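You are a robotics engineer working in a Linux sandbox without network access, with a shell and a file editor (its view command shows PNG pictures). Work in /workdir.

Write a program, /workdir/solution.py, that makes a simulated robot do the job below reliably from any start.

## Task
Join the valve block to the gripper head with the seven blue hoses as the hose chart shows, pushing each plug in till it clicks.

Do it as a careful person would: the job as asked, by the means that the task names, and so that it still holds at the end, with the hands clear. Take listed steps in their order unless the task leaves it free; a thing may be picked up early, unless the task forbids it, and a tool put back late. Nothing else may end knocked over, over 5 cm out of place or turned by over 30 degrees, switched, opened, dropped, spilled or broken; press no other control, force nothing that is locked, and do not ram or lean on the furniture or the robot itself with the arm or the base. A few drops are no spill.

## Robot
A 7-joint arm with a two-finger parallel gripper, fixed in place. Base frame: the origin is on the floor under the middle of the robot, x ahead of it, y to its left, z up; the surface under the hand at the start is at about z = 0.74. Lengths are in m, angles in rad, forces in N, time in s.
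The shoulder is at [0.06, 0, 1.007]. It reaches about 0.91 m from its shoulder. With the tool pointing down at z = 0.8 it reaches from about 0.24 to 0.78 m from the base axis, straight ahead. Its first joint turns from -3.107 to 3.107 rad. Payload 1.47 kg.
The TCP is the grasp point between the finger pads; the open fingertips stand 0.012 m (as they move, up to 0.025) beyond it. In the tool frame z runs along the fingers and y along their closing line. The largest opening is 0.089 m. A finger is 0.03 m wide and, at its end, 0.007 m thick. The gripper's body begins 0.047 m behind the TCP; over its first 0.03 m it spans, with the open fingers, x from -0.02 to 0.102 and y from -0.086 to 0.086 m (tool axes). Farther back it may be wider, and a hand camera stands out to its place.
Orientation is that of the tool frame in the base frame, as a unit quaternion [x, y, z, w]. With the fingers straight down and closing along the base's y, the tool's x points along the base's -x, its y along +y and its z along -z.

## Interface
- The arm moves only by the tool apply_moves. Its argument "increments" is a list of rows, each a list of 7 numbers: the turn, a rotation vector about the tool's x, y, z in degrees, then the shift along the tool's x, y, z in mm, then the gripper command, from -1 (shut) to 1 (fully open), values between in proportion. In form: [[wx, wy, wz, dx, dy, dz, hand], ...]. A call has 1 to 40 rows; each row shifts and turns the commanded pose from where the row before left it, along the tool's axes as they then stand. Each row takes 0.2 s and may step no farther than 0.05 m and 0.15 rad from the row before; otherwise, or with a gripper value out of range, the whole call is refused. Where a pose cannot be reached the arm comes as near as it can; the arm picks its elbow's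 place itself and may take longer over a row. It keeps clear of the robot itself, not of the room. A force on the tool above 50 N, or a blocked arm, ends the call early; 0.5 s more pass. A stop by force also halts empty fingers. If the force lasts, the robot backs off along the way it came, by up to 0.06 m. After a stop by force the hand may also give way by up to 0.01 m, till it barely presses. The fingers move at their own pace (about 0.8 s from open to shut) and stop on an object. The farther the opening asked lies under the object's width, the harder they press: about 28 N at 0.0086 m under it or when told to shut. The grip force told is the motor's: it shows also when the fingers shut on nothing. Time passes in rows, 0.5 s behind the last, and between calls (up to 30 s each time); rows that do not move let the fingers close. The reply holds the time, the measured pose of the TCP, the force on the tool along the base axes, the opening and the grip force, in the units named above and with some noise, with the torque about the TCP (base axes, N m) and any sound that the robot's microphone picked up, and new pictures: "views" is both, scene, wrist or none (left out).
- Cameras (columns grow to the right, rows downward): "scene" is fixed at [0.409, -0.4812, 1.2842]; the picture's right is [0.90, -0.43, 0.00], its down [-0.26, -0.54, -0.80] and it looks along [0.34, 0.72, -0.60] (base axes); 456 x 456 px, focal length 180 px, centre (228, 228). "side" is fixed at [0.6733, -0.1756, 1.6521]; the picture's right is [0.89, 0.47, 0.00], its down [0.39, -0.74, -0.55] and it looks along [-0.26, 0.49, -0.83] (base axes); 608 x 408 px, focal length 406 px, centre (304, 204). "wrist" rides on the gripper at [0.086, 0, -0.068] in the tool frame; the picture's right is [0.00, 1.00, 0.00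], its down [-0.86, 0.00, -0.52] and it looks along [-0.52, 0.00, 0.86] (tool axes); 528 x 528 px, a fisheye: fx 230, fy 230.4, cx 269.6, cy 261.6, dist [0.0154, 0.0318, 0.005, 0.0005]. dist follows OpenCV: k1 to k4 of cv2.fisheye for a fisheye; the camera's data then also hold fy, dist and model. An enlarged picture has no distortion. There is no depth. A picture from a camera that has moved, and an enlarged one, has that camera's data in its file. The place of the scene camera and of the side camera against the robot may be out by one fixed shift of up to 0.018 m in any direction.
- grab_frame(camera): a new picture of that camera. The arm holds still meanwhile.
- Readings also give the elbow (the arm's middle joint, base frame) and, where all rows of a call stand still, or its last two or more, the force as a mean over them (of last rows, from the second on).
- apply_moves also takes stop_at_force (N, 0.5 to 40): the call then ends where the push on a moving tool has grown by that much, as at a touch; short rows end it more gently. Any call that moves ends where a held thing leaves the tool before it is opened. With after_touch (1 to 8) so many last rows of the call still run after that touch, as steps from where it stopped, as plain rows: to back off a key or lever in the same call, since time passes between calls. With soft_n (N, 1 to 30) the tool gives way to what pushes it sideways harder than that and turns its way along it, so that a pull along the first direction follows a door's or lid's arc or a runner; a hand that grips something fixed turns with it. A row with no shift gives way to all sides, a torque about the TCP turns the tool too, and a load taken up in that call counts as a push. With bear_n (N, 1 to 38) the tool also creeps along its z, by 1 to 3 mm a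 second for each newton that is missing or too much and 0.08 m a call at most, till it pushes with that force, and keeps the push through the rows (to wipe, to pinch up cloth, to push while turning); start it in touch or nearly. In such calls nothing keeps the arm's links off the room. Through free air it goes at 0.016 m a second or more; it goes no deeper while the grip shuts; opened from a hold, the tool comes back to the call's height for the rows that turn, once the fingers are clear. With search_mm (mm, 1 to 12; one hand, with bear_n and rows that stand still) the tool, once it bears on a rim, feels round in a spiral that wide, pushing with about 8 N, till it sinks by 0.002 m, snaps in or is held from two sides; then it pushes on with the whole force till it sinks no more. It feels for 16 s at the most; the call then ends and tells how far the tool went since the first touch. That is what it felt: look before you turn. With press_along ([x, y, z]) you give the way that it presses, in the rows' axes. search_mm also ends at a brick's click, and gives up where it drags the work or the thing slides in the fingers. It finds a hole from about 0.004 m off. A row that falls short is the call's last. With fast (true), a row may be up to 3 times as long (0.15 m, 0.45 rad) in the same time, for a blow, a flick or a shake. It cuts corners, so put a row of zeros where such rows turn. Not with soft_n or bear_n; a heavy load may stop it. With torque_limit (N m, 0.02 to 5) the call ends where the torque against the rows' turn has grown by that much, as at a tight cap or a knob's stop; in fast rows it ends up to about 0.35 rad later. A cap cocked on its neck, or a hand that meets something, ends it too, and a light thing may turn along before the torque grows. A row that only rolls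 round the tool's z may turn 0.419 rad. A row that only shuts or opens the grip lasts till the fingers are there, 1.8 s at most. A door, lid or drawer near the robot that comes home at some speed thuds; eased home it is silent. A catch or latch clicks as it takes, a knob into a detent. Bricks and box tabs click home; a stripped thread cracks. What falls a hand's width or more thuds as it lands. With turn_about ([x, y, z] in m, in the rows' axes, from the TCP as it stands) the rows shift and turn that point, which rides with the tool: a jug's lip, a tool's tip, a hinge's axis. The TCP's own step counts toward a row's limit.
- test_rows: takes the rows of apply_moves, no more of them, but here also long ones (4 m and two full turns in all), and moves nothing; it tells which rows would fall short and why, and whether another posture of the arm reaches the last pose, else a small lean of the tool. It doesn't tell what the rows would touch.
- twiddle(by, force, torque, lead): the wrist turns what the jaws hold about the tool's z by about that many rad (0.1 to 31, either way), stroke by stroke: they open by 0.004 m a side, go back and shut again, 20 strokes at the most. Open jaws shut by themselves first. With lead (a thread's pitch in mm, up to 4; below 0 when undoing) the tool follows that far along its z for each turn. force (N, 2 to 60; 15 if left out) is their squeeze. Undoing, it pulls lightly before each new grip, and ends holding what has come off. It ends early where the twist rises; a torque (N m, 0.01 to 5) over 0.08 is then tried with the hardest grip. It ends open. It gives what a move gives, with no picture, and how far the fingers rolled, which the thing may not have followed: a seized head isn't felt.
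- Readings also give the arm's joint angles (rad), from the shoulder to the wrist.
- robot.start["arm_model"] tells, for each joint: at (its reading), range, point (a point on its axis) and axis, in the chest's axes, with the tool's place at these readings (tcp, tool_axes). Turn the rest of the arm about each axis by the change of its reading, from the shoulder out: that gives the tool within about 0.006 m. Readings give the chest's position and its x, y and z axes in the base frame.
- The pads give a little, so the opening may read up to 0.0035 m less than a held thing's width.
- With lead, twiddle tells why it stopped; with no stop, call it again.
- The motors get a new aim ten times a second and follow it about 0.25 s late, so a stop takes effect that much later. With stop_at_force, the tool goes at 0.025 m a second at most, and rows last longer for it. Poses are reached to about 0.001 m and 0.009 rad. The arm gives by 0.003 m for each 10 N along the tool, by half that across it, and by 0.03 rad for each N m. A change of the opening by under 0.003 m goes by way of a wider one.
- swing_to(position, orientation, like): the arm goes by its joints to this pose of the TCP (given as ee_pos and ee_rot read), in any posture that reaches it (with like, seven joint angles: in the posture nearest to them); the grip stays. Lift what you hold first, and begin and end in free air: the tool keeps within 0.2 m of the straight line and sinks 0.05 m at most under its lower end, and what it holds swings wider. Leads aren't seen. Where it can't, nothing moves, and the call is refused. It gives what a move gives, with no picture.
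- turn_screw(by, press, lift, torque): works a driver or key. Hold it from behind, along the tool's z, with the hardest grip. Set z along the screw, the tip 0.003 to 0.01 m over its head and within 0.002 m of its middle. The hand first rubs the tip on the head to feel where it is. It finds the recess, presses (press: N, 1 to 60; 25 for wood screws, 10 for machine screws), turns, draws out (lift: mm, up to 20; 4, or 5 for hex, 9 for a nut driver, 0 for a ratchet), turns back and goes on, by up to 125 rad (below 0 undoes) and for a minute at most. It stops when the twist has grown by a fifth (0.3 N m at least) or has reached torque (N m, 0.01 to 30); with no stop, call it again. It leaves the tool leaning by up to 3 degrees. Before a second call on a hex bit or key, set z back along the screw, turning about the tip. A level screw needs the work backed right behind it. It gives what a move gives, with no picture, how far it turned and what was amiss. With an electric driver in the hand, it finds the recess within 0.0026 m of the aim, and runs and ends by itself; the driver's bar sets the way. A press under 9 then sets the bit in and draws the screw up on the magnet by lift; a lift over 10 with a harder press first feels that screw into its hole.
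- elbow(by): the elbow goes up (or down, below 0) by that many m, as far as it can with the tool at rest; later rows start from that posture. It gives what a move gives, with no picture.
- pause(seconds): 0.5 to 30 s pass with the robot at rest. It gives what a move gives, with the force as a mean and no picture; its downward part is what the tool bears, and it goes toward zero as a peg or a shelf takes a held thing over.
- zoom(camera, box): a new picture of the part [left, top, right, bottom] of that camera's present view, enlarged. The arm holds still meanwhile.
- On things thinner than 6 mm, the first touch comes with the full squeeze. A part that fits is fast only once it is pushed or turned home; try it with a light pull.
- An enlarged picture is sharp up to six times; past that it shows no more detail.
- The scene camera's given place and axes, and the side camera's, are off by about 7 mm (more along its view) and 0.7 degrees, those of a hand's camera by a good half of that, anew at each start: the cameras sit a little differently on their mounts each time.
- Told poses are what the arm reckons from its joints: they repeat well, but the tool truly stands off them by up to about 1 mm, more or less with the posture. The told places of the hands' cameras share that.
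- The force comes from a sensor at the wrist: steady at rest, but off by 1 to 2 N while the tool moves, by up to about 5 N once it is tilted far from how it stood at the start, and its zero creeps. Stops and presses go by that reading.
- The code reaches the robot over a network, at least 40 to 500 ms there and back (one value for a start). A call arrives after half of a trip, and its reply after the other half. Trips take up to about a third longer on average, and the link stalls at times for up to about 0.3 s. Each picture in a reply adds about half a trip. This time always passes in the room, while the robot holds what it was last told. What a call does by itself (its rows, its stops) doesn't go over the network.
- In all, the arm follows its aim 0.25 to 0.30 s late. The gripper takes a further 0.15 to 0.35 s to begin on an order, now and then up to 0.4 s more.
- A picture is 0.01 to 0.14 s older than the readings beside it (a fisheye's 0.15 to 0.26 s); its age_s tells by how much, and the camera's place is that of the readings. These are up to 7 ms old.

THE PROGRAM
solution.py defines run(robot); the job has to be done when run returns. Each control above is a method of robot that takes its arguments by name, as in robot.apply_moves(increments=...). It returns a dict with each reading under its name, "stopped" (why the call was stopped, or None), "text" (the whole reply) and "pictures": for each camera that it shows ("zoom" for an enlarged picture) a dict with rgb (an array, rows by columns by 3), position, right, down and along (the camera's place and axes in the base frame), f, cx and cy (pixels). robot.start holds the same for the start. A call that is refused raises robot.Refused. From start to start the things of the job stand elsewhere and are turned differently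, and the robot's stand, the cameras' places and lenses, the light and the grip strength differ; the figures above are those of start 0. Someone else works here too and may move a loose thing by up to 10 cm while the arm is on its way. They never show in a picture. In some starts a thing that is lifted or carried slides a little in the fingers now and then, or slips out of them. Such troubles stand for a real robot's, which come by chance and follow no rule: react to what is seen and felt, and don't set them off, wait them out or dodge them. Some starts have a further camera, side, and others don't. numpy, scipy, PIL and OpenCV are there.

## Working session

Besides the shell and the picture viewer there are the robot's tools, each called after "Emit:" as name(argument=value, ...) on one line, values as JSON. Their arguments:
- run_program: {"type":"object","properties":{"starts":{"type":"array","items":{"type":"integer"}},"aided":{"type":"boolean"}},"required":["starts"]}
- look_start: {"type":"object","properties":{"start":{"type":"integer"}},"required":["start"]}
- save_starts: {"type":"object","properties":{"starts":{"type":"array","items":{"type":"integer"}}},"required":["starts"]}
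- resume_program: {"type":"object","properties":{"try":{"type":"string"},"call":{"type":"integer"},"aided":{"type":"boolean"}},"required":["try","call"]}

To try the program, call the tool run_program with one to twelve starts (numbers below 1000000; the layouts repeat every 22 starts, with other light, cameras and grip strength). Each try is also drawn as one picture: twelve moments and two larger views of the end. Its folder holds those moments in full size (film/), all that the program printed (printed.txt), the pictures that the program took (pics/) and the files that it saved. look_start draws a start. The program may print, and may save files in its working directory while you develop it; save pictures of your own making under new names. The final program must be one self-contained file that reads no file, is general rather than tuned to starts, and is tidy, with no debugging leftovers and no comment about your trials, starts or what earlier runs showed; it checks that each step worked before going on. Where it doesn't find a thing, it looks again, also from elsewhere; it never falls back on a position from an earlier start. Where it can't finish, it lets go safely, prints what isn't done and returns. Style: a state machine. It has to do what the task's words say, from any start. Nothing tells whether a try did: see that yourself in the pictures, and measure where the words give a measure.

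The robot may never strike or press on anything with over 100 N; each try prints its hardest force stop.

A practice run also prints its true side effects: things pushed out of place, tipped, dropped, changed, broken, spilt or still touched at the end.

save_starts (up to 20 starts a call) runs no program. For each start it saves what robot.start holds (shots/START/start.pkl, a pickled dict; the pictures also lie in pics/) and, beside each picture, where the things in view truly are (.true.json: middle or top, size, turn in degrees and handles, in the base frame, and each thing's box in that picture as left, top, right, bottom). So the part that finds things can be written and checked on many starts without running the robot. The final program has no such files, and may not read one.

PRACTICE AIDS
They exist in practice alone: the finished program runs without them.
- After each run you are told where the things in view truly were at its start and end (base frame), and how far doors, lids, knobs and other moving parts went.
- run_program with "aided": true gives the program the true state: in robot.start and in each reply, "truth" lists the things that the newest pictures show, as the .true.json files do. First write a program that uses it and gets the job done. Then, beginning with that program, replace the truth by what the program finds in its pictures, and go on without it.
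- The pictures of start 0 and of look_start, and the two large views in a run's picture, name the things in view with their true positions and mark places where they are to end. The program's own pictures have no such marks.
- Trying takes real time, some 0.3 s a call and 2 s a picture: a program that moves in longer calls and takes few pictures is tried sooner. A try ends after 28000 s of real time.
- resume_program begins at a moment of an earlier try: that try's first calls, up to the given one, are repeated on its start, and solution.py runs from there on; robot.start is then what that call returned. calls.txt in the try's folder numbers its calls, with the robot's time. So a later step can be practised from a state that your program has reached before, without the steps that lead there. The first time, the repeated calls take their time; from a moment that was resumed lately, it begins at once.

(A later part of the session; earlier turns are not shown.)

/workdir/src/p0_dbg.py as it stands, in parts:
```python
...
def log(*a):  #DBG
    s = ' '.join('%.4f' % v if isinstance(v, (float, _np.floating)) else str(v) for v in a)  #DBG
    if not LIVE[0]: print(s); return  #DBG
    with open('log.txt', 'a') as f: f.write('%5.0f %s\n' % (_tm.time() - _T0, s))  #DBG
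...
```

```bash
cd /workdir; cat src/p3_plugs.py src/p4_table.py src/p5_hoses.py
```

```text
# --------------------------------------------------------------------------- the plugs

# Each part's outline: (place along the axis, radius).
PLUG_PARTS = {
    "collar": [(PLUG_TAIL, 0.0052), (PLUG_TAIL + 0.0003, 0.00555), (BODY_REAR, 0.00555)],
    "body": [(BODY_REAR, 0.0061), (BODY_REAR + 0.0007, 0.0068),
             (BODY_FRONT - 0.0007, 0.0068), (BODY_FRONT, 0.0061)],
    "nipple": [(BODY_FRONT, 0.0029), (PLUG_TIP - 0.001, 0.0029), (PLUG_TIP, 0.0019)],
}


@dataclass(eq=False)
class Plug:
    centre: np.ndarray
    yaw: float
    pitch: float = 0.0
    port: tuple = None            # where it sits, if it does
    hose: np.ndarray = None       # points along its hose, from the plug on
    mate: "Plug" = field(default=None, repr=False)
    margins: np.ndarray = None    # how unlikely each plug is as its mate

    @property
    def frame(self):
        return Pose(self.centre, tool_axes(self.yaw, self.pitch))

    @property
    def axis(self):
        return heading(self.yaw) * np.cos(self.pitch) + UP * np.sin(self.pitch)

    @property
    def sure(self):
        return np.sort(self.margins)[1]

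    def at(self, along):
        return self.centre + np.multiply.outer(along, self.axis)

    def box(self, margin):
        half = np.array([PLUG_TIP, PLUG_RADIUS, PLUG_RADIUS]) + margin
        return self.frame.to_room((2 * np.array(list(np.ndindex(2, 2, 2))) - 1) * half)


def plug_outline(view, plug):
    """For each part: the points of its outline that show (plug frame), and their normals."""
    frame, camera = plug.frame, view.pose
    eye = frame.to_local(camera.p)[0]
    turns = np.linspace(0, 2 * np.pi, 40, endpoint=False)
    nearest_first = sorted(PLUG_PARTS, key=lambda part: abs(
        np.clip(eye, PLUG_PARTS[part][0][0], PLUG_PARTS[part][-1][0]) - eye))
    in_front, outline = [], []
    for part in nearest_first:
        rings = np.concatenate([np.c_[np.full(len(turns), x), r * np.cos(turns), r * np.sin(turns)]
                                for x, r in PLUG_PARTS[part]])
        hull = ConvexHull(view.pixels(frame.to_room(rings)))
        points, normals = [], []
        for (a, b), side in zip(rings[hull.simplices], hull.equations):
            count = int(np.linalg.norm(b - a) / 0.0012) + 1
            points += [a + (b - a) * (k + 0.5) / count for k in range(count)]
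            normals += [side[:2]] * count
        points, normals = np.array(points), np.array(normals)
        pixels = view.pixels(frame.to_room(points))
        gap = 0.0006 * view.focal[0] / np.linalg.norm(camera.p - plug.centre)
        shows = view.margin(pixels) > 2
        for sides in in_front:
            shows &= (pixels @ sides[:, :2].T + sides[:, 2]).max(axis=1) > gap
        in_front.append(hull.equations)
        outline.append((part, points[shows], normals[shows]))
    return outline


def plug_edges(view, plug, reach):
    """Looks up to reach (m) across the outline for each part's edge.  Gives the outline's
    points and normals, the pixels of the edges, and their weights."""
    scale = view.focal[0] / view.pose.to_local(plug.centre)[2]
    steps = np.arange(-reach - 0.0006, reach + 0.00061, 0.0001)
    rows = []
    for part, points, normals in plug_outline(view, plug):
        pixels = view.pixels(plug.frame.to_room(points))
        cuts = pixels[:, None] + normals[:, None] * steps[:, None] * scale
        colour = np.dstack([sample(view.smooth[..., k], cuts) for k in range(3)])
        level = colour[..., 0] - colour[..., 2] if part == "collar" else colour[..., 2]
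        rise = 6 * ndimage.gaussian_filter1d(level, 2, order=1, mode="nearest")
        strength = rise / (ndimage.maximum_filter1d(colour[..., 2], 21) + 25)
        if part == "nipple":
            strength = 0.7 * abs(strength)
        best = np.argmax((strength * np.exp(-0.5 * (steps / reach) ** 2))[:, 6:-6], axis=1) + 6
        each = np.arange(len(points))
        rows.append((points, normals / scale, cuts[each, best],
                     np.clip((strength[each, best] - 0.03) / 0.15, 0, 1)))
    return [np.concatenate(column) for column in zip(*rows)]


def fit_plug(view, guess, doubt, reaches):
    """The plug whose outline suits the view, and the share of its outline that was found.
    doubt: how far the guess may be off along, across, in height (m), in yaw and in pitch."""
    def plug_at(x):
        return replace(guess, centre=guess.frame.to_room(x[:3]), yaw=guess.yaw + x[3],
                       pitch=guess.pitch + x[4])

    def misses(x):
        return ((view.pixels(plug_at(x).frame.to_room(points)) - found) * normals).sum(axis=1)

    x = np.zeros(5)
    for reach in reaches:
        points, normals, found, weights = plug_edges(view, plug_at(x), reach)
        if len(points) < 40:
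            return guess, 0.0
        start, miss = x, misses(x)
        slopes = np.column_stack([(misses(x + 1e-5 * e) - miss) / 1e-5 for e in np.eye(5)])
        for _ in range(8):
            left = miss + slopes @ (x - start)
            trust = weights / (1 + (left / (0.3 * reach)) ** 2) / 0.0005 ** 2
            x = np.linalg.solve(slopes.T * trust @ slopes + np.diag(np.asarray(doubt) ** -2.0),
                                slopes.T * trust @ (slopes @ start - miss))
    return plug_at(x), float(np.mean(np.exp(-(misses(x) / 0.0005) ** 2) * (weights > 0.3)))


def locate_plug(view, guesses, doubt):
    """The best fit to a close view, starting from each of the guesses."""
    fits = []
    for guess in guesses:
        rough, _ = fit_plug(view, guess, (*doubt[:2], 0.0005, doubt[3], 0.002), (0.005, 0.003, 0.0015))
        fits.append(fit_plug(view, rough, doubt, (0.0008, 0.0005, 0.0005)))
    return max(fits, key=lambda fit: fit[1])
# --------------------------------------------------------------------------- the table

def ramp(values, low, high):
    return np.clip((values - low) / (high - low), 0, 1).astype(np.float32)


class TableMap:
    """Pictures taken from one place, laid onto the table."""

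    def __init__(self, views, grid):
        self.views, self.grid, self.eye = views, grid, views[0].pose.p
        image, self.seen = mosaic(views, grid)
        colours = image[::4, ::4][self.seen[::4, ::4]]
        light = colours[colours[:, 1] >= np.percentile(colours[:, 1], 50)]
        self.image = blur(image / np.median(light, axis=0), 0.7)
        red, blue = self.image[..., 0], self.image[..., 2]
        self.blue = ramp((blue - red) / (blue + red + 0.15), 0.1, 0.3) * self.seen
        self.dark = ramp(blue, 0.7, 0.45) * (1 - self.blue) * self.seen
        # The table's near edge is the strongest fall of brightness in the near third.
        rows, cols = grid.shape
        levels = np.median(self.image[:, cols // 5:-cols // 5, 1], axis=1)
        shown = np.median(self.seen[:, cols // 5:-cols // 5], axis=1) > 0.5
        falls = ((levels[:-8] - levels[8:]) * shown[8:])[2 * rows // 3:]
        self.edge = grid.points([cols // 2, 2 * rows // 3 + 4 + np.argmax(falls)])

    def beyond_edge(self, point):
        return (point - self.edge) @ self.grid.down > -0.005

    def cells(self, points):
        """Where points of any height show."""
        return self.grid.cells(along_sight(self.eye, points, self.grid.corner[2]))

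    def points(self, cells, z):
        return along_sight(self.eye, self.grid.points(cells), z)

    def best_view(self, point):
        return max(self.views, key=lambda view: view.margin(view.pixels(point)))

    def likeness(self, cells, ways):
        """How much the cells look like a blue collar with a hose behind and a dark body ahead."""
        sideways = ways[..., ::-1] * [-1, 1]

        def share(layer, alongs, asides):
            spots = [np.float32(cells + (along * ways + aside * sideways) / self.grid.step)
                     for along in alongs for aside in asides]
            return np.mean([cv2.remap(layer, spot, None, cv2.INTER_LINEAR) for spot in spots], axis=0)

        collar = share(self.blue, (-0.0007, 0.0007), (-0.0044, -0.003, 0.003, 0.0044))
        hose = share(self.blue, (-0.007, -0.011, -0.015), (-0.001, 0.001))
        beside = share(self.blue, (0,), (-0.008, 0.008)) + share(self.blue, (-0.009,), (-0.004, 0.004))
        body = share(self.dark + 0.3 * self.blue, np.linspace(0.006, 0.022, 5), (-0.0055, 0, 0.0055))
        return (collar + hose + 1.5 * body - 0.3 * beside) / 3.5

    def shows(self, plug):
        """Whether a plug is to be seen just there."""
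        collar, tip = self.cells(plug.at(np.array([-0.02, 0.0])) + 0.002 * UP)
        around = np.mgrid[-6:7, -6:7].T
        return self.likeness(collar + around, unit(tip - collar)).max() > 0.7

    def plugs(self):
        """Every plug that shows, as if it lay on the table; the surest first."""
        radius = int(0.005 / self.grid.step)
        near_dark = cv2.dilate(blur(self.dark, 0.5 * radius), np.ones((5 * radius,) * 2)) > 0.5
        cells = 2.0 * np.argwhere(((self.blue > 0.8) & near_dark)[::2, ::2])[:30000, ::-1]
        if not len(cells):
            return []
        ways = np.array([heading(turn)[:2] for turn in np.radians(np.arange(0, 360, 6))])
        likeness = self.likeness(cells[:, None], ways)
        score = likeness.max(axis=1)
        found = []
        self.dbg = []  #DBG
        for _ in range(40):
            best = np.argmax(score)
            if score[best] < 0.65:
                break
            way = ways[np.argmax(likeness[best])] @ [self.grid.right, self.grid.down]
            collar = self.points(cells[best], TABLE_Z + PLUG_RADIUS + 0.002) - 0.002 * UP
            plug, share = fit_plug(self.best_view(collar), Plug(collar + 0.02 * way, yaw_of(way)),
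                                   (0.005, 0.005, 0.0001, 0.3, 0.005), (0.003, 0.0015, 0.001))
            plug.dbg = (round(float(score[best]), 2), round(share, 2)); self.dbg.append(plug)  #DBG
            found.append((score[best] + 0.5 * share, plug))
            score[np.linalg.norm(cells - cells[best], axis=1) < 1.5 * radius] = 0
        plugs = []
        for quality, plug in sorted(found, key=lambda entry: -entry[0]):
            if quality > 0.98 and all(math.dist(plug.at(-0.005), other.at(-0.005)) > 0.01
                                     for other in plugs):
                plugs.append(plug)
        return plugs
# --------------------------------------------------------------------------- the hoses

def arc_lengths(line):
    return np.r_[0, np.cumsum(np.linalg.norm(np.diff(line, axis=0), axis=1))]


def along_line(line, distances):
    lengths = arc_lengths(line)
    return np.stack([np.interp(distances, lengths, column) for column in line.T], axis=-1)


def find_strands(table, plugs):
    """The gleam along each hose, as lines of cells.  It breaks off under another hose."""
    light = table.image[..., 1] + table.image[..., 2]
    light = blur(light, 1.1)
    xx, xy, yy = (-cv2.Sobel(light, -1, *order) for order in ((2, 0), (1, 1), (0, 2)))
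    inside = cv2.erode(table.blue, np.ones((2, 2)))
    for plug in plugs:
        collar = table.cells(plug.at(BODY_REAR)).astype(int).tolist()
        cv2.circle(inside, collar, int(PLUG_RADIUS / table.grid.step), 0, -1)
    gleam = (0.5 * (xx + yy) + np.hypot(0.5 * (xx - yy), xy)) * inside
    usual = np.percentile(gleam[inside > 0.9], 85)
    curvature = np.dstack([xx, 2 * xy, yy]) * (inside / usual)[..., None]
    owner = np.zeros(gleam.shape, np.int32)
    asides = np.linspace(-1.2, 1.2, 9)

    def follow(here, way):
        line = []
        while len(line) < 600:
            normal = np.array([-way[1], way[0]])
            spots = here + 2 * way + np.outer(asides, normal)
            across = cv2.remap(curvature, np.float32([spots, spots + way]), None, cv2.INTER_LINEAR)
            across = across.mean(axis=0) @ [normal[0] ** 2, normal[0] * normal[1], normal[1] ** 2]
            best = np.argmax(across - 0.08 * asides ** 2)
            if across[best] < 0.2 or owner[int(spots[best, 1]), int(spots[best, 0])]:
                break
            way, here = unit(way + 0.17 * (spots[best] - here)), spots[best]
            line.append(here)
        return line

    rows, cols = np.nonzero((gleam > 0.4 * usual) & (gleam == cv2.dilate(gleam, np.ones((3, 3)))))
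    strands = []
    for k in np.argsort(-gleam[rows, cols]):
        row, col = rows[k], cols[k]
        if owner[row, col]:
            continue
        seed = np.array([col, row], float)
        way = heading(0.5 * np.arctan2(-2 * xy[row, col], yy[row, col] - xx[row, col]))[:2]
        line = np.array(follow(seed, -way)[::-1] + [seed] + follow(seed, way))
        if len(line) >= 8:
            cv2.polylines(owner, [line.astype(np.int32)], False, 1, 2)
            strands.append(line)
    # Where one strand runs into another, leave open which of them goes on.
    tips = np.array([line[end] for line in strands for end in (0, -1)])
    pieces = []
    for k, line in enumerate(strands):
        near = cKDTree(np.delete(tips, [2 * k, 2 * k + 1], axis=0)).query(line)[0] < 3
        labels, count = ndimage.label(~ndimage.binary_dilation(near))
        pieces += [line[labels == label + 1] for label in range(count)]
    return [ndimage.gaussian_filter1d(line, 1, axis=0, mode="nearest")[1:-1]
            for line in pieces if len(line) >= 8]


def bridge(start, start_way, end, end_way, count):
    """Smooth curves between ends that point at each other."""
    t = np.linspace(0, 1, count).reshape((-1,) + (1,) * np.ndim(start))
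    gap = np.linalg.norm(end - start, axis=-1, keepdims=True)
    return (start + (end - start) * t * t * (3 - 2 * t)
            + gap * t * (1 - t) * (start_way * (1 - t) + end_way * t))


class Strands:
    """The strands, and how unlikely it is that one end goes on in another.  Strand k has
    the ends 2k and 2k + 1; the plugs' ends follow."""

    def __init__(self, table, plugs):
        self.table = table
        self.lines = find_strands(table, plugs)
        self.lengths = np.array([arc_lengths(line)[-1] for line in self.lines]) * table.grid.step
        stubs = [way[:8][[0, -1]] for line in self.lines for way in (line, line[::-1])]
        self.first_plug = len(stubs)
        stubs += [table.cells(plug.at(np.array([PLUG_TAIL, 0]))) for plug in plugs]
        self.tips = np.array([stub[0] for stub in stubs])
        self.ways = np.array([unit(stub[0] - stub[1]) for stub in stubs])
        stopping = np.r_[np.repeat(np.clip(200 * self.lengths, 1, 6), 2), np.full(len(plugs), 7)]
        odds = np.exp(-self.gap_costs()) + np.diag(np.exp(-2 * stopping))
        share = np.ones(len(odds))
        for _ in range(300):              # each end has just one partner
            share = np.sqrt(share / (odds @ share))
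        self.costs = -np.log(np.maximum(odds * np.outer(share, share), 1e-30))

    def gap_costs(self):
        step = self.table.grid.step
        a, b = cKDTree(self.tips).query_pairs(0.12 / step, output_type="ndarray").T
        chord = (self.tips[b] - self.tips[a]) * step
        gap = np.linalg.norm(chord, axis=1)
        middle = self.ways[a] - self.ways[b]
        middle /= np.linalg.norm(middle, axis=1, keepdims=True) + 1e-9
        ahead = (chord * middle).sum(axis=1)
        aside_squared = gap ** 2 - np.clip(ahead + 0.002, 0, abs(ahead)) ** 2
        turn = np.arccos(np.clip(-(self.ways[a] * self.ways[b]).sum(axis=1), -1, 1))
        at_plug = b >= self.first_plug
        turn_spread = 0.012 + 0.03 * at_plug + 2.0 * gap + 100 * gap ** 2
        aside_spread = 0.0004 ** 2 + 0.0018 ** 2 * at_plug + 0.003 * gap ** 2 + 0.15 * gap ** 3
        cover = np.maximum(self.table.blue, 0.8 * self.table.dark)
        curves = bridge(self.tips[a], self.ways[a], self.tips[b], self.ways[b], 20)
        cost = (6 * np.log1p((turn ** 2 / turn_spread + aside_squared / aside_spread) / 10)
                + 0.5 * np.log(turn_spread * aside_spread / 2e-9)
                + 500 * gap * (1 - sample(cover, curves).mean(axis=0)))
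        costs = np.full((len(self.tips),) * 2, np.inf)
        costs[a, b] = costs[b, a] = cost
        return costs

    def routes(self, start):
        """The likely ways on from an end: cost, length, and the ends passed in turn."""
        queue = [(0.0, 0.0, (start,))]
        for _ in range(1500):
            if not queue:
                return
            cost, length, passed = heapq.heappop(queue)
            for end in np.nonzero(self.costs[passed[-1]] < UNLIKELY - cost)[0].tolist():
                further = cost + self.costs[passed[-1], end]
                longer = length + math.dist(self.tips[end], self.tips[passed[-1]]) * self.table.grid.step
                if end == passed[-1] or (end >= self.first_plug and end != start):
                    yield further, longer, passed + (end,)
                elif end not in passed and longer + self.lengths[end // 2] < HOSE_LENGTH + 0.08:
                    heapq.heappush(queue, (further, longer + self.lengths[end // 2],
                                           passed + (end, end ^ 1)))

    def line(self, passed):
        """The cells along a route."""
        cells = []
        for a, b in zip(passed[::2], passed[1::2]):
            if a != b:
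                count = int(math.dist(self.tips[a], self.tips[b]) / 2) + 2
                cells += list(bridge(self.tips[a], self.ways[a], self.tips[b], self.ways[b], count))
            if b != passed[-1]:
                cells += list(self.lines[b // 2][::-1 if b % 2 else 1])
        return np.array(cells)


def hose_in_room(table, cells, ends):
    """The points of a traced hose: on the table, but rising to the plugs at its ends."""
    lengths = arc_lengths(cells) * table.grid.step
    z = np.full(len(cells), TABLE_Z + HOSE_RADIUS)
    for plug, distances in zip(ends, (lengths, lengths[-1] - lengths)):
        rise = plug.centre[2] - TABLE_Z - HOSE_RADIUS
        z += rise * np.cos(np.pi / 2 * np.minimum(distances / (0.37 * rise ** 0.25), 1)) ** 2
    return table.points(cells, z)


def pairing_margins(costs):
    """For each two plugs, by how much the best pairing that joins them is worse than the best
    of all.  A plug that is paired with itself has no partner in sight."""
    count = len(costs)

    @lru_cache(maxsize=None)
    def best(rest):
        if not rest:
            return 0.0
        first = min(rest)
        return min(costs[first, other] + best(rest - {first, other}) for other in rest)

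    everyone = frozenset(range(count))
    return np.array([[costs[a, b] + best(everyone - {a, b}) - best(everyone)
                      for b in range(count)] for a in range(count)])


def remembered_costs(plugs, earlier):
    """What the last look says against each pairing: most plugs stay where they were."""
    if not earlier:
        return 0.0
    ends = np.array([PLUG_TAIL, PLUG_TIP])
    moves = np.array([[min(np.square(plug.at(ends) - old.at(ends)).sum() / 0.03 ** 2, 6.0)
                       for old in earlier] for plug in plugs])
    margins = 0.35 * np.array([old.margins for old in earlier])
    one_end = (moves[:, :, None] + margins).min(axis=1)
    costs = (one_end[:, None] + moves).min(axis=2)
    np.fill_diagonal(costs, 3.0)
    return costs


def trace_hoses(table, plugs, earlier):
    """Gives each plug its hose, the plug at the other end, and how sure that is."""
    strands = Strands(table, plugs)
    costs = np.full((len(plugs),) * 2, 1.7 * UNLIKELY)
    np.fill_diagonal(costs, 1.5 * UNLIKELY)
    lines = {}
    for a, plug in enumerate(plugs):
        for cost, length, passed in sorted(strands.routes(strands.first_plug + a))[:80]:
            b = passed[-1] - strands.first_plug if passed[-1] >= strands.first_plug else a
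            if length < 0.05 or cost > costs[a, b]:
                continue
            line = hose_in_room(table, strands.line(passed), [plug] if a == b else [plug, plugs[b]])
            excess = arc_lengths(line)[-1] - HOSE_LENGTH
            if a == b or table.beyond_edge(plug.centre) or table.beyond_edge(plugs[b].centre):
                cost += 10 * abs(excess)
                excess = max(excess, 0)
            spread = 0.004 + 0.003 * (plug.port is not None) + 0.003 * (plugs[b].port is not None)
            cost += 3 * np.log1p((excess / spread) ** 2 / 6)
            if cost < costs[a, b]:
                costs[a, b] = costs[b, a] = cost
                lines[b, a], lines[a, b] = line[::-1], line
    margins = pairing_margins(costs + remembered_costs(plugs, earlier))
    for a, plug in enumerate(plugs):
        b = np.argmin(margins[a])
        stub = plug.at(np.linspace(PLUG_TAIL, PLUG_TAIL - 0.04, 40))
        plug.hose = raised_over_plugs(table, lines.get((a, b), lines.get((a, a), stub)), plugs)
        plug.mate = plugs[b] if b != a else None
        plug.margins = margins[a]
        plug.cost = costs[a, b]  #DBG
    for p, m in zip(plugs, pairing_margins(costs)): p.alone = np.sort(m)[1] if np.argmin(m) == np.argmin(p.margins) else -m[np.argmin(p.margins)]  #DBG


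def raised_over_plugs(table, line, plugs):
    """The hose, lifted where it shows on top of a lying plug."""
    bodies = [plug.at(np.linspace(-0.013, 0.004, 6)) for plug in plugs if plug.port is None]
    if not bodies:
        return line
    across = (cKDTree(table.cells(np.vstack(bodies))).query(table.cells(line))[0]
              < 0.003 / table.grid.step) & (sample(table.blue, table.cells(line)) > 0.5)
    if not across.any():
        return line
    lengths = arc_lengths(line)
    away = abs(lengths[:, None] - lengths[across]).min(axis=1)
    z = TABLE_Z + HOSE_RADIUS + 2 * PLUG_RADIUS * np.exp(-(away / 0.05) ** 2)
    return along_sight(table.eye, line, np.maximum(z, line[:, 2]))
```

Emit:
run_program(starts=[9,18,5])

```text
start 9: the program ran to its end; ended at 863 s after 550 calls; force stops 0; side effects: none; picture: runs/012_start9/film.png
truly, at the start (base frame, m): blue air hose middle [0.271, 0.221, 0.743]; hose plug middle [0.077, 0.414, 0.747], turned 45.0 degrees; hose plug middle [0.464, 0.027, 0.747], turned -135.0 degrees; blue air hose middle [0.224, 0.316, 0.743]; hose plug middle [0.009, 0.485, 0.747], turned 52.0 degrees; hose plug middle [0.438, 0.146, 0.747], turned -128.0 degrees; blue air hose middle [0.341, 0.261, 0.743]; hose plug middle [0.155, 0.461, 0.747], turned 43.0 degrees; hose plug middle [0.526, 0.059, 0.747], turned -137.0 degrees; blue air hose middle [0.306, 0.525, 0.743]; hose plug middle [0.107, 0.712, 0.747], turned 47.0 degrees; hose plug middle [0.505, 0.336, 0.747], turned -133.0 degrees; blue air hose middle [0.291, 0.393, 0.743]; hose plug middle [0.095, 0.584, 0.747], turned 46.0 degrees; hose plug middle [0.49, 0.207, 0.747], turned -134.0 degrees; blue air hose middle [0.225, 0.447, 0.744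]
truly, at the end (base frame, m): blue air hose middle [0.417, 0.31, 0.768]; hose plug middle [0.356, 0.518, 0.788], turned -45.0 degrees; hose plug middle [0.625, 0.25, 0.788], turned -45.0 degrees; blue air hose middle [0.346, 0.355, 0.761]; hose plug middle [0.328, 0.547, 0.788], turned -45.0 degrees; hose plug middle [0.54, 0.335, 0.788], turned -45.0 degrees; blue air hose middle [0.393, 0.302, 0.759]; hose plug middle [0.384, 0.49, 0.788], turned -45.0 degrees; hose plug middle [0.568, 0.306, 0.788], turned -45.0 degrees; blue air hose middle [0.304, 0.453, 0.759]; hose plug middle [0.215, 0.66, 0.788], turned -45.0 degrees; hose plug middle [0.512, 0.363, 0.788], turned -45.0 degrees; blue air hose middle [0.383, 0.365, 0.765]; hose plug middle [0.3, 0.575, 0.788], turned -45.0 degrees; hose plug middle [0.596, 0.278, 0.788], turned -45.0 degrees; blue air hose middle [0.307, 0.431, 0.763]
Chart: 1-C, 2-A, 3-B, 4-F, 5-D, 6-G, 7-E
Trying anew: the plug cannot be pushed home as it is held
All seven hoses are joined as the chart shows; every plug held a light pull.

start 18: the program ran to its end; ended at 735 s after 564 calls; force stops 0; side effects: none; picture: runs/012_start18/film.png
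truly, at the start (base frame, m): blue air hose middle [0.32, -0.108, 0.743]; hose plug middle [0.314, 0.164, 0.747], turned 6.0 degrees; hose plug middle [0.31, -0.381, 0.747], turned 177.0 degrees; blue air hose middle [0.418, 0.129, 0.743]; hose plug middle [0.435, 0.402, 0.747], turned -3.0 degrees; hose plug middle [0.401, -0.144, 0.747], turned 177.0 degrees; blue air hose middle [0.382, -0.06, 0.744]; hose plug middle [0.383, 0.212, 0.747], turned 0.0 degrees; hose plug middle [0.37, -0.332, 0.747], turned 179.0 degrees; blue air hose middle [0.35, 0.025, 0.743]; hose plug middle [0.311, 0.293, 0.747], turned 16.0 degrees; hose plug middle [0.407, -0.239, 0.747], turned -168.0 degrees; blue air hose middle [0.452, -0.077, 0.743]; hose plug middle [0.46, 0.196, 0.747], turned -2.0 degrees; hose plug middle [0.445, -0.351, 0.747], turned 178.0 degrees; blue air hose middle [0.555, 0.088, 0.743]
truly, at the end (base frame, m): blue air hose middle [0.442, -0.119, 0.761]; hose plug middle [0.568, 0.025, 0.788], turned -90.0 degrees; hose plug middle [0.568, -0.235, 0.788], turned -90.0 degrees; blue air hose middle [0.477, 0.057, 0.768]; hose plug middle [0.568, 0.265, 0.788], turned -89.0 degrees; hose plug middle [0.568, -0.155, 0.788], turned -91.0 degrees; blue air hose middle [0.464, -0.124, 0.769]; hose plug middle [0.568, 0.065, 0.788], turned -90.0 degrees; hose plug middle [0.568, -0.315, 0.788], turned -90.0 degrees; blue air hose middle [0.46, 0.021, 0.762]; hose plug middle [0.568, 0.185, 0.788], turned -90.0 degrees; hose plug middle [0.568, -0.115, 0.788], turned -90.0 degrees; blue air hose middle [0.449, -0.054, 0.76]; hose plug middle [0.568, 0.105, 0.788], turned -90.0 degrees; hose plug middle [0.568, -0.195, 0.788], turned -90.0 degrees; blue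 air hose middle [0.458, 0.05, 0.761]
Chart: 1-C, 2-A, 3-B, 4-F, 5-D, 6-G, 7-E
Trying anew: the plug cannot be pushed home as it is held
Trying anew: the plug cannot be pushed home as it is held
All seven hoses are joined as the chart shows; every plug held a light pull.

start 5: the program ran to its end; ended at 693 s after 601 calls; force stops 0; side effects: none; picture: runs/012_start5/film.png
truly, at the start (base frame, m): blue air hose middle [0.352, 0.016, 0.743]; hose plug middle [0.345, 0.289, 0.747], turned 1.0 degrees; hose plug middle [0.358, -0.258, 0.747], turned -179.0 degrees; blue air hose middle [0.405, 0.187, 0.743]; hose plug middle [0.414, 0.461, 0.747], turned -2.0 degrees; hose plug middle [0.394, -0.086, 0.747], turned 178.0 degrees; blue air hose middle [0.42, 0.062, 0.743]; hose plug middle [0.433, 0.335, 0.747], turned -3.0 degrees; hose plug middle [0.406, -0.211, 0.747], turned 177.0 degrees; blue air hose middle [0.469, 0.1, 0.743]; hose plug middle [0.477, 0.373, 0.747], turned -2.0 degrees; hose plug middle [0.46, -0.173, 0.747], turned 178.0 degrees; blue air hose middle [0.605, -0.028, 0.743]; hose plug middle [0.595, 0.245, 0.747], turned 2.0 degrees; hose plug middle [0.616, -0.302, 0.747], turned -178.0 degrees; blue air hose middle [0.569, 0.154, 0.744]
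truly, at the end (base frame, m): blue air hose middle [0.499, -0.03, 0.764]; hose plug middle [0.618, 0.125, 0.788], turned -90.0 degrees; hose plug middle [0.618, -0.135, 0.788], turned -90.0 degrees; blue air hose middle [0.496, 0.136, 0.762]; hose plug middle [0.618, 0.285, 0.788], turned -90.0 degrees; hose plug middle [0.618, -0.015, 0.788], turned -90.0 degrees; blue air hose middle [0.513, -0.02, 0.767]; hose plug middle [0.618, 0.165, 0.788], turned -90.0 degrees; hose plug middle [0.618, -0.215, 0.788], turned -90.0 degrees; blue air hose middle [0.496, 0.055, 0.761]; hose plug middle [0.618, 0.205, 0.788], turned -90.0 degrees; hose plug middle [0.618, -0.095, 0.788], turned -90.0 degrees; blue air hose middle [0.535, 0.035, 0.761]; hose plug middle [0.618, 0.245, 0.788], turned -90.0 degrees; hose plug middle [0.618, -0.175, 0.788], turned -91.0 degrees; blue air hose middle [0.533, 0.156, 0.763]
Chart: 1-C, 2-A, 3-B, 4-F, 5-D, 6-G, 7-E
Trying anew: there is no room for the fingers
All seven hoses are joined as the chart shows; every plug held a light pull.
```

View /workdir/runs/012_start9/film.png

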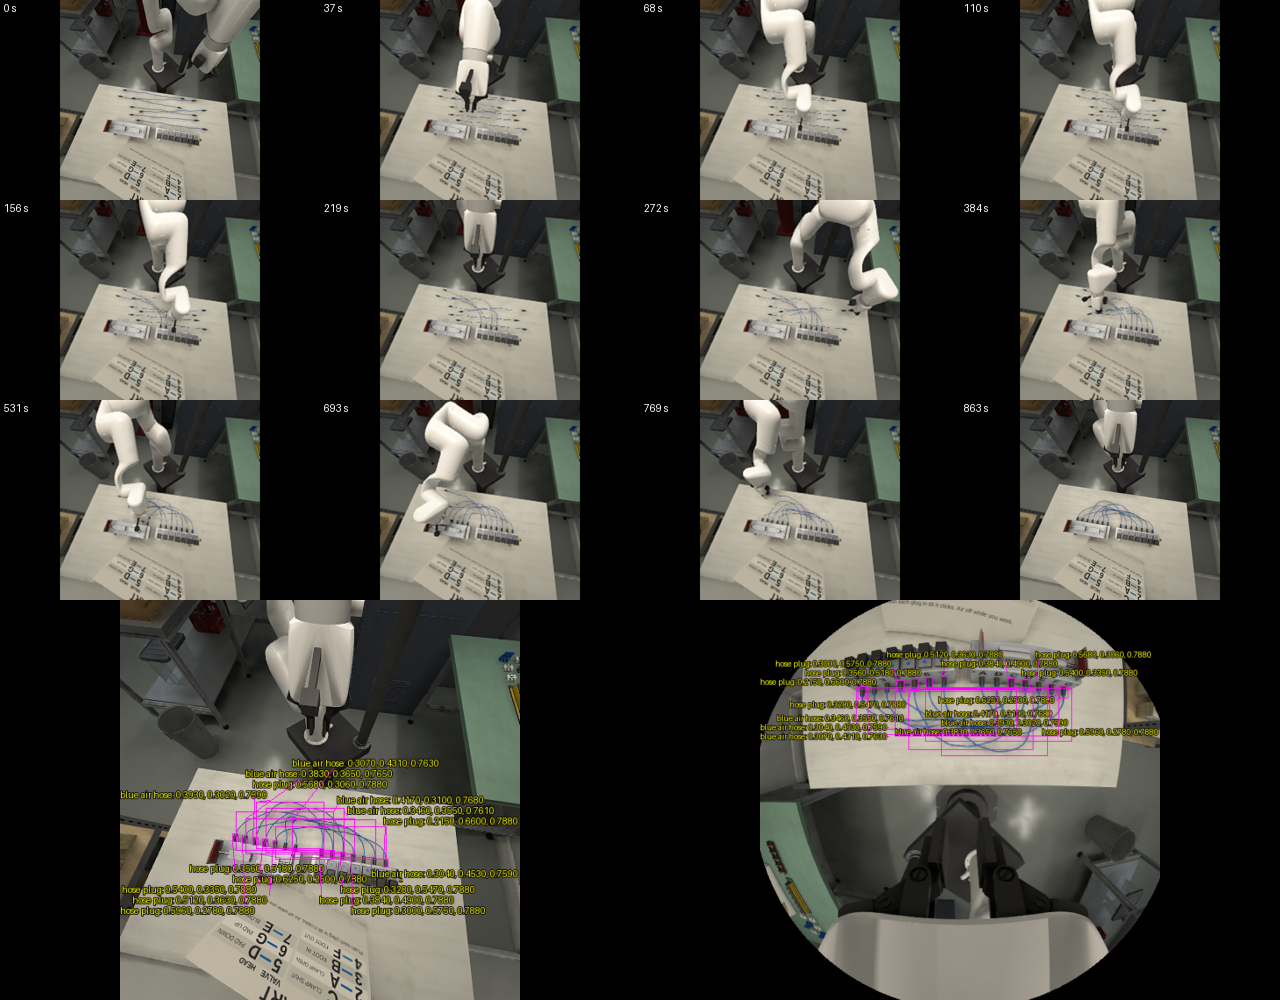

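```bash
cd /workdir; ls runs/012_start9 | head -20; ls runs/012_start9/film; du -sh runs/012_start9; df -h . | tail -1; grep -v '^ *[0-9]*    \.' runs/012_start9/log.txt | grep -v -e HOSE -e DUMP | cut -c1-170 | head -150
```

```text
calls.txt
d001_state.pkl
d002_over.pkl
d003_hover.pkl
d004_hand.pkl
d005_state.pkl
d006_over.pkl
d007_hover.pkl
d008_hand.pkl
d009_state.pkl
d010_over.pkl
d011_hover.pkl
d012_hand.pkl
d013_state.pkl
d014_over.pkl
d015_hover.pkl
d016_hand.pkl
d017_state.pkl
d018_over.pkl
d019_hover.pkl
00_0s.png
01_37s.png
02_68s.png
03_110s.png
04_156s.png
05_219s.png
06_272s.png
07_384s.png
08_531s.png
09_693s.png
10_769s.png
11_863s.png
244M	runs/012_start9
/dev/vda        252G  3.4G   78G   5% /
    0 STATE find_blocks
   11 port row [275.2016 128.2172] 0.0594
   11 port row [446.8387 137.0059] 0.0531
   37 mount [ 0.0008  0.0013 -0.0005 -0.0005  0.0049  0.0017] [15, 16] shoulder [0.0667 0.5828 0.267 ]
   37 STATE study_chart
   45 chart fits 0.9697 0.3132
   45 chart fits 0.9664 0.1508
   45 STATE look
   47 CHECKPOINT t 43.1000
   63 plugs 0 14 [(1.0, 0.75), (1.0, 0.52)]
   63 STATE choose
   63 WANT 7 [-0.1915  0.1899  0.007 ]
   63 STATE take
   70 hover fit 0.8264 [ 0.0002  0.0003 -0.0006] [-0.2971  0.3536]
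   70 grip 0.1698 0.0200 [4. 0.] 0.0013
   76 STATE carry
   92 STATE insert
   94 in hand 0.7649 0.0141 [-0.0004  0.0006  0.0005] [0.2458 0.6109]
  114 pressed 20 -0.0008 [ 0.0008  0.0003 -0.0012]
  117 pressed -4 -0.0008 [ 0.0008  0.0003 -0.0012]
  117 STATE release
  121 STATE look
  125 CHECKPOINT t 86.0000
  135 plugs 1 13 [(0.96, 0.8), (1.0, 0.52)]
  135 STATE choose
  136 WANT 6 [-0.2132  0.2778  0.007 ]
  136 STATE take
  142 hover fit 0.8180 [-0.0002  0.0005 -0.0003] [0.0211 0.591 ]
  142 grip 1.1374 0.0200 [3.9701 7.    ] 0.0013
  148 STATE carry
  160 STATE insert
  161 in hand 0.7178 0.0141 [-0.0006  0.0003  0.0004] [0.2    0.8826]
  174 pressed 20 -0.0013 [ 0.0013  0.0002 -0.0005]
  177 pressed -4 -0.0012 [ 0.0012  0.0001 -0.0004]
  177 STATE release
  181 STATE look
  185 CHECKPOINT t 128.4000
  196 plugs 2 12 [(0.96, 0.81), (1.0, 0.51)]
  196 STATE choose
  196 WANT 5 [-0.3119  0.2754  0.007 ]
  196 STATE take
  204 hover fit 0.8203 [ 0.0005  0.0005 -0.002 ] [-0.4415 -3.1723]
  204 grip 0.0698 0.0260 [0.8277 0.    ] 0.0013
  211 STATE carry
  229 STATE insert
  231 in hand 0.8160 0.0136 [-0.0005  0.0004 -0.0009] [-0.076   3.2429]
  247 pressed 20 -0.0002 [0.0002 0.0001 0.0015]
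  249 pressed -4 -0.0002 [0.0002 0.0002 0.0015]
  249 STATE release
  253 STATE look
  257 CHECKPOINT t 173.8000
  268 plugs 3 11 [(0.95, 0.81), (1.0, 0.51)]
  268 STATE choose
  269 WANT 4 [-0.321   0.1451  0.007 ]
  269 STATE take
  276 hover fit 0.8506 [ 0.0007 -0.0001 -0.0008] [-0.6208  0.0863]
  276 grip 0.0698 0.0260 [4. 0.] 0.0013
  281 STATE carry
  297 STATE insert
  300 in hand 0.7716 0.0141 [-0.0005  0.0004  0.0005] [0.2231 0.7512]
  320 pressed 20 -0.0011 [ 0.0011 -0.0001 -0.0009]
  323 pressed -4 -0.0011 [ 0.0011 -0.0001 -0.0009]
  323 STATE release
  327 STATE look
  331 CHECKPOINT t 217.9000
  342 plugs 4 10 [(0.95, 0.81), (1.0, 0.51)]
  342 STATE choose
  342 WANT 3 [-0.3366  0.1059  0.007 ]
  342 STATE take
  350 hover fit 0.8159 [ 0.001   0.0002 -0.0008] [-0.2393 -0.1914]
  350 grip 0.0698 0.0260 [4. 0.] 0.0013
  356 STATE carry
  373 STATE insert
  374 in hand 0.7808 0.0141 [-0.0008  0.0001  0.0007] [0.1624 0.5467]
  394 pressed 20 -0.0012 [ 0.0012  0.0001 -0.001 ]
  397 pressed -4 -0.0013 [ 0.0013  0.0001 -0.0009]
  397 STATE release
  401 STATE look
  407 CHECKPOINT t 262.2000
  420 plugs 5 9 [(0.95, 0.82), (1.0, 0.53)]
  420 STATE choose
  420 WANT 2 [-0.3979  0.1986  0.007 ]
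  420 STATE take
  428 hover fit 0.8676 [ 0.0007  0.0005 -0.0006] [-0.0248  0.189 ]
  428 grip 0.0698 0.0260 [4. 0.] 0.0013
  435 STATE carry
  455 STATE insert
  457 in hand 0.7880 0.0141 [-0.0006  0.0001  0.0003] [0.2156 0.303 ]
  476 pressed 20 -0.0010 [ 0.001   0.0003 -0.0009]
  477 pressed -4 -0.0010 [ 0.001   0.0003 -0.0008]
  477 STATE release
  480 STATE look
  485 CHECKPOINT t 307.7000
  494 plugs 6 8 [(0.95, 0.81), (1.0, 0.54)]
  494 STATE choose
  494 WANT 1 [-0.4032  0.0467  0.007 ]
  494 STATE take
  500 hover fit 0.8335 [ 0.0008  0.0001 -0.001 ] [-0.1834  0.0981]
  500 grip 0.0698 0.0260 [4. 0.] 0.0013
  506 STATE carry
  518 STATE insert
  520 in hand 0.8135 0.0141 [-0.0005  0.0002  0.0005] [0.2154 0.2998]
  534 pressed 20 -0.0013 [ 0.0013 -0.     -0.0005]
  536 pressed -4 -0.0012 [ 0.0012  0.0001 -0.0005]
  536 STATE release
  539 STATE look
  542 CHECKPOINT t 353.1000
  552 plugs 7 7 [(1.0, 0.8), (0.95, 0.83)]
  552 STATE choose
  552 WANT A [0.1509 0.1018 0.007 ]
  554 shift [0.1548 0.0315 0.007 ] [('shift_by_plug', None), ('shift_by_hose', None), ('rake', np.float64(1.81))]
  554 STATE rake
  573 set down at -0.0041 [ 1.4 -0.7  0.4]
  586 STATE look
  590 CHECKPOINT t 388.9000
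  600 plugs 7 7 [(0.95, 0.8), (0.96, 0.73)]
  600 STATE choose
  600 WANT A [0.1536 0.1073 0.007 ]
  600 shift [0.1536 0.1073 0.007 ] [('shift_by_plug', None), ('shift_by_hose', None), ('rake', None)]
  600 shift [0.2245 0.0683 0.007 ] [('shift_by_plug', np.float64(0.0)), ('shift_by_hose', None), ('rake', None)]
  600 STATE shift_by_plug
  605 hover fit 0.7693 [ 0.0005 -0.001   0.0003] [ 0.1637 -1.141 ]
  605 grip 0.0000 0.0260 [0. 0.] 0.0013
  609 STATE lay_down
  609 lay down [0.2045 0.17   0.007 ] -100.5104
  622 STATE look
  627 CHECKPOINT t 419.4000
  637 plugs 7 7 [(1.0, 0.79), (0.96, 0.79)]
  637 STATE choose
  637 WANT A [0.1528 0.1054 0.007 ]
  638 shift [0.1528 0.1054 0.007 ] [('shift_by_plug', None), ('shift_by_hose', np.float64(1.19)), ('rake', None)]
  638 STATE shift_by_hose
  642 hose offset 0.0010 0.4911
  651 set down at 0.0004 [ 0.  -0.1  0.8]
  654 STATE lay_down
  654 lay down [0.1328 0.26   0.007 ] -109.2842
  679 STATE look
  687 travel fell short [0.2935 0.3283 1.1621] 0.1765
  692 CHECKPOINT t 459.5000
  702 plugs 7 7 [(1.0, 0.68), (0.96, 0.72)]
  703 STATE choose
  703 WANT A [0.129  0.2716 0.007 ]
  703 STATE take
  709 hover fit 0.8400 [-0.0009  0.0009 -0.0022] [-0.0808 -7.2289]
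  709 grip 1.2993 0.0260 [8.7711 0.    ] 0.0013
  715 STATE carry
  743 STATE insert
  745 in hand 0.8575 0.0141 [-0.0005  0.0002  0.0008] [-0.1541 -2.0325]
  774 pressed 20 -0.0005 [ 0.0005 -0.      0.0014]
  775 pressed -4 -0.0005 [ 0.0005 -0.0001  0.0013]
```

```bash
cd /workdir; ls runs/012_start9 | grep -v '\.pkl'; ls runs/012_start9/pics | tail -5; tail -3 runs/012_start9/calls.txt | cut -c1-200; cat runs/012_start9/printed.txt | cut -c1-300; for s in 9 18 5; do tail -1 runs/012_start$s/log.txt; done; grep -v '^ *[0-9]*    \.' runs/012_start9/log.txt | grep -v -e HOSE -e DUMP -e 'STATE \(look\|choose\|release\|carry\|insert\|take\)' -e 'pressed -4' | cut -c1-150 | sed -n '88,200p'
```

```text
calls.txt
film
film.png
log.txt
pics
printed.txt
solution.py
601_zoom.png
602_zoom.json
602_zoom.png
603_zoom.json
603_zoom.png
548 861.4 s zoom
549 862.0 s zoom
550 862.6 s zoom
Chart: 1-C, 2-A, 3-B, 4-F, 5-D, 6-G, 7-E
Trying anew: the plug cannot be pushed home as it is held
All seven hoses are joined as the chart shows; every plug held a light pull.
 1385 STATE finish
 1270 STATE finish
 1270 STATE finish
  745 in hand 0.8575 0.0141 [-0.0005  0.0002  0.0008] [-0.1541 -2.0325]
  774 pressed 20 -0.0005 [ 0.0005 -0.      0.0014]
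  781 CHECKPOINT t 504.8000
  790 plugs 8 6 [(1.0, 0.79), (0.96, 0.74)]
  790 WANT B [0.2193 0.1674 0.007 ]
  795 hover fit 0.8016 [-0.0003 -0.0013  0.001 ] [0.5007 5.7304]
  795 grip 0.9743 0.0260 [13.7304  0.    ] 0.0013
  816 in hand 0.8257 0.0141 [-0.0006  0.0006  0.0015] [-0.239  -5.2663]
  835 pressed 20 -0.0009 [ 0.0009  0.0008 -0.0001]
  843 CHECKPOINT t 546.8000
  852 plugs 9 5 [(1.0, 0.79), (0.96, 0.72)]
  852 WANT C [0.1565 0.0845 0.007 ]
  857 hover fit 0.8725 [-0.0004 -0.001  -0.0009] [ 0.3403 -3.7381]
  857 grip 0.0698 0.0260 [0.2619 0.    ] 0.0013
  880 in hand 0.7400 0.0141 [-0.0006  0.0004 -0.0006] [0.2729 3.9654]
  892 pressed 20 -0.0010 [ 0.001  -0.      0.0006]
  898 CHECKPOINT t 587.9000
  908 plugs 10 4 [(1.0, 0.78), (0.96, 0.72)]
  908 WANT D [0.2315 0.2119 0.007 ]
  908 shift [0.2315 0.2119 0.007 ] [('shift_by_plug', np.float64(0.54)), ('shift_by_hose', np.float64(2.71)), ('rake', None)]
  908 STATE shift_by_plug
  914 hover fit 0.8685 [-0.0005 -0.0014 -0.0003] [0.147  0.4558]
  914 grip 0.5443 0.0260 [ 0. -7.] 0.0013
  919 STATE lay_down
  919 lay down [0.2315 0.17   0.007 ] -73.9289
  935 CHECKPOINT t 617.7000
  945 plugs 10 4 [(1.0, 0.81), (1.0, 0.81)]
  945 WANT D [0.233  0.1714 0.007 ]
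  950 hover fit 0.7953 [ 0.0001 -0.0008  0.0004] [ 0.2504 -0.709 ]
  950 grip 0.0698 0.0260 [4. 0.] 0.0013
  968 in hand 0.7978 0.0136 [-0.0007  0.0005  0.0007] [-0.0238  0.3924]
  987 pressed 20 -0.0013 [ 0.0013  0.0001 -0.0013]
  996 CHECKPOINT t 660.5000
 1007 plugs 11 3 [(1.0, 0.81), (1.0, 0.79)]
 1007 WANT E [0.3577 0.2093 0.007 ]
 1014 hover fit 0.7951 [-0.0004 -0.0009 -0.0023] [ 0.8523 -3.5474]
 1014 grip 0.0716 0.0260 [0.4526 0.    ] 0.0013
 1037 in hand 0.7679 0.0141 [-0.0013  0.0003 -0.001 ] [0.0014 2.8678]
 1053 pressed 20 -0.0004 [ 0.0004 -0.0001  0.0016]
 1062 CHECKPOINT t 703.0000
 1074 plugs 12 2 [(1.0, 0.83), (0.99, 0.79)]
 1074 WANT F [0.2403 0.1321 0.007 ]
 1079 hover fit 0.7858 [-0.0006 -0.0008 -0.0008] [ 0.6547 -0.6191]
 1079 grip 0.3439 0.0260 [8. 0.] 0.0013
 1123 in hand 0.8035 0.0141 [-0.      0.0006  0.0005] [-0.1624  0.8909]
 1159 pressed 20 -0.0007 [ 0.0007  0.     -0.0008]
 1171 CHECKPOINT t 745.2000
 1184 plugs 13 1 [(0.98, 0.85)]
 1184 WANT G [0.3206 0.2747 0.007 ]
 1185 shift [0.3206 0.2747 0.007 ] [('shift_by_plug', np.float64(0.0)), ('shift_by_hose', np.float64(0.89)), ('rake', None)]
 1185 STATE shift_by_plug
 1192 hover fit 0.7861 [-0.0008 -0.0013 -0.0017] [ 0.3935 -2.8673]
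 1193 grip 0.0000 0.0260 [-2.8673  0.    ] 0.0013
 1199 STATE lay_down
 1199 lay down [0.3006 0.25   0.007 ] -95.4277
 1217 CHECKPOINT t 776.5000
 1229 plugs 13 1 [(0.98, 0.81)]
 1229 WANT G [0.3009 0.2496 0.007 ]
 1236 hover fit 0.7758 [-0.0006 -0.0009 -0.0012] [0.2102 0.1506]
 1236 grip 1.5554 0.0260 [16.  0.] 0.0013
 1263 in hand 0.8749 0.0141 [-0.0012  0.0006  0.0022] [-0.0825 -1.9725]
 1263 TROUBLE the plug cannot be pushed home as it is held
 1263 STATE recover
 1263 STATE lay_down
 1263 lay down [0.3009 0.21   0.007 ] -82.5207
 1290 CHECKPOINT t 815.3000
 1306 plugs 13 1 [(1.0, 0.77)]
 1306 WANT G [0.301  0.2079 0.007 ]
 1313 hover fit 0.7743 [-0.0002 -0.0019 -0.0016] [ 0.7808 -2.7466]
 1313 grip 1.5554 0.0260 [16.  0.] 0.0013
 1339 in hand 0.8661 0.0141 [-0.0017  0.0003  0.0024] [-0.3461 -2.75  ]
 1362 pressed 20 0.0002 [-0.0002  0.0003  0.0027]
 1373 CHECKPOINT t 858.1000
 1385 plugs 14 0 []
 1385 STATE finish
```

```bash
cd /workdir; cat > dev/s.sh <<'E'
#!/bin/bash
# compact summary of the irregular events of runs
for d in "$@"; do echo "== $d  $(tail -1 $d/log.txt | cut -c1-40) | $(grep CHECKPOINT $d/log.txt | tail -1)"
awk '/WANT/{w=$3} /STATE (rake|shift_by_hose|shift_by_plug)/{printf "%s:%s ", w, $3} /TROUBLE/{$1="";$2=""; printf "\n  %s:TROUBLE%s\n", w, $0} /fell short|refused/{printf "%s:SHORT ", w} /pressed (26|32)/{printf "%s:P%s ", w,$3}  /plugs [0-9]+ [0-9]+ /{if ($3+$4!=14) printf "[%s+%s] ", $3,$4} END{print ""}' $d/log.txt | sed 's/shift_by_//g'
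grep HOSE $d/log.txt | awk '{s=$(NF-2)+0; if (m==""||s<m) m=s} END{print "  min sure", m}'
done
E
chmod +x dev/s.sh; dev/s.sh runs/012_*; grep -B3 -A3 'fell short' runs/012_start9/log.txt | cut -c1-220;  grep -B12 -A3 'no room' runs/012_start5/log.txt | cut -c1-180
```

```text
== runs/012_start18   1270 STATE finish |  1258 CHECKPOINT t 732.2000

  5:TROUBLE  the plug cannot be pushed home as it is held

  4:TROUBLE  the plug cannot be pushed home as it is held
A:rake A:hose A:hose A:plug G:plug 
  min sure 8.8
== runs/012_start5   1270 STATE finish |  1259 CHECKPOINT t 691.3000
7:rake 2:plug A:plug 
  A:TROUBLE  there is no room for the fingers
A:hose B:rake B:plug D:rake E:plug G:plug 
  min sure 10.4
== runs/012_start9   1385 STATE finish |  1373 CHECKPOINT t 858.1000
A:rake A:plug A:hose A:SHORT D:plug G:plug 
  G:TROUBLE  the plug cannot be pushed home as it is held

  min sure 12.4
  679 STATE look
  685    . 449.6000 [0.3155 0.2191 0.8697] F [ 0.1 -0.1  0. ] w 0.0112 [ 2.8  0.6 -2.1  2.6  0.6  0.9  1.3]   
  687    . 452.6000 [0.3015 0.2924 1.0654] F [ 0.6  0.  -0.2] w 0.0112 [ 3.1  0.7 -2.4  2.2  0.4  1.3  0.4]   
  687 travel fell short [0.2935 0.3283 1.1621] 0.1765
  691    . 457.1000 [0.2941 0.3281 1.1616] F [ 0.8 -0.3 -0.1] w 0.0112 [ 0.9 -0.4  0.   2.  -0.   1.3  0.2]   
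  691    . 458.3000 [0.2941 0.328  1.1615] F [ 1.1 -0.1 -0.2] w 0.0112 [ 0.9 -0.4  0.   2.  -0.   1.3  0.2]   
  692    . 459.5000 [0.2941 0.3281 1.1615] F [ 1.09 -0.15 -0.26] w 0.0112 [ 0.9 -0.4  0.   2.  -0.   1.3  0.2]   
  576   HOSE 4 (0.297 0.007  -79) len 0.508 cost 1.0 sure 19.9 alone 13.9
  576   HOSE 5 (0.285 0.165  -92) len 0.510 cost 0.0 sure 27.0 alone 21.0
  576   HOSE 6 (0.322 0.221  -95) len 0.511 cost 0.1 sure 25.4 alone 18.2
  576   HOSE 7 (0.359 0.268  -89) len 0.511 cost 0.2 sure 25.4 alone 18.2
  576 STATE choose
  576 WANT A [0.2297 0.0497 0.007 ]
  577 shift [0.2297 0.0497 0.007 ] [('shift_by_plug', np.float64(1.28)), ('shift_by_hose', np.float64(1.45)), ('rake', np.float64(2.15))]
  577 STATE shift_by_plug
  579    . 320.7000 [ 0.5686 -0.1464  0.8695] F [0.2 0.5 0.2] w 0.0355 [ 1.6 -1.7 -1.3  2.  -1.6  1.6  1.9]   
  580    . 322.1000 [ 0.5671 -0.1457  0.8151] F [ 0.64  0.66 -0.59] w 0.0355 [ 1.6 -1.7 -1.4  2.1 -1.7  1.5  1.9]   
  581 hover fit 0.7597 [ 0.0006 -0.0009  0.0015] [ 0.4726 -1.2376]
  581 DUMP d036_hover.pkl
  581 TROUBLE there is no room for the fingers
  581 STATE recover
  581    . 323.3000 [ 0.5623 -0.146   0.8354] F [0.3 0.4 0.1] w 0.0355 [ 1.6 -1.7 -1.4  2.1 -1.6  1.6  1.9]   
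  581 STATE look
```

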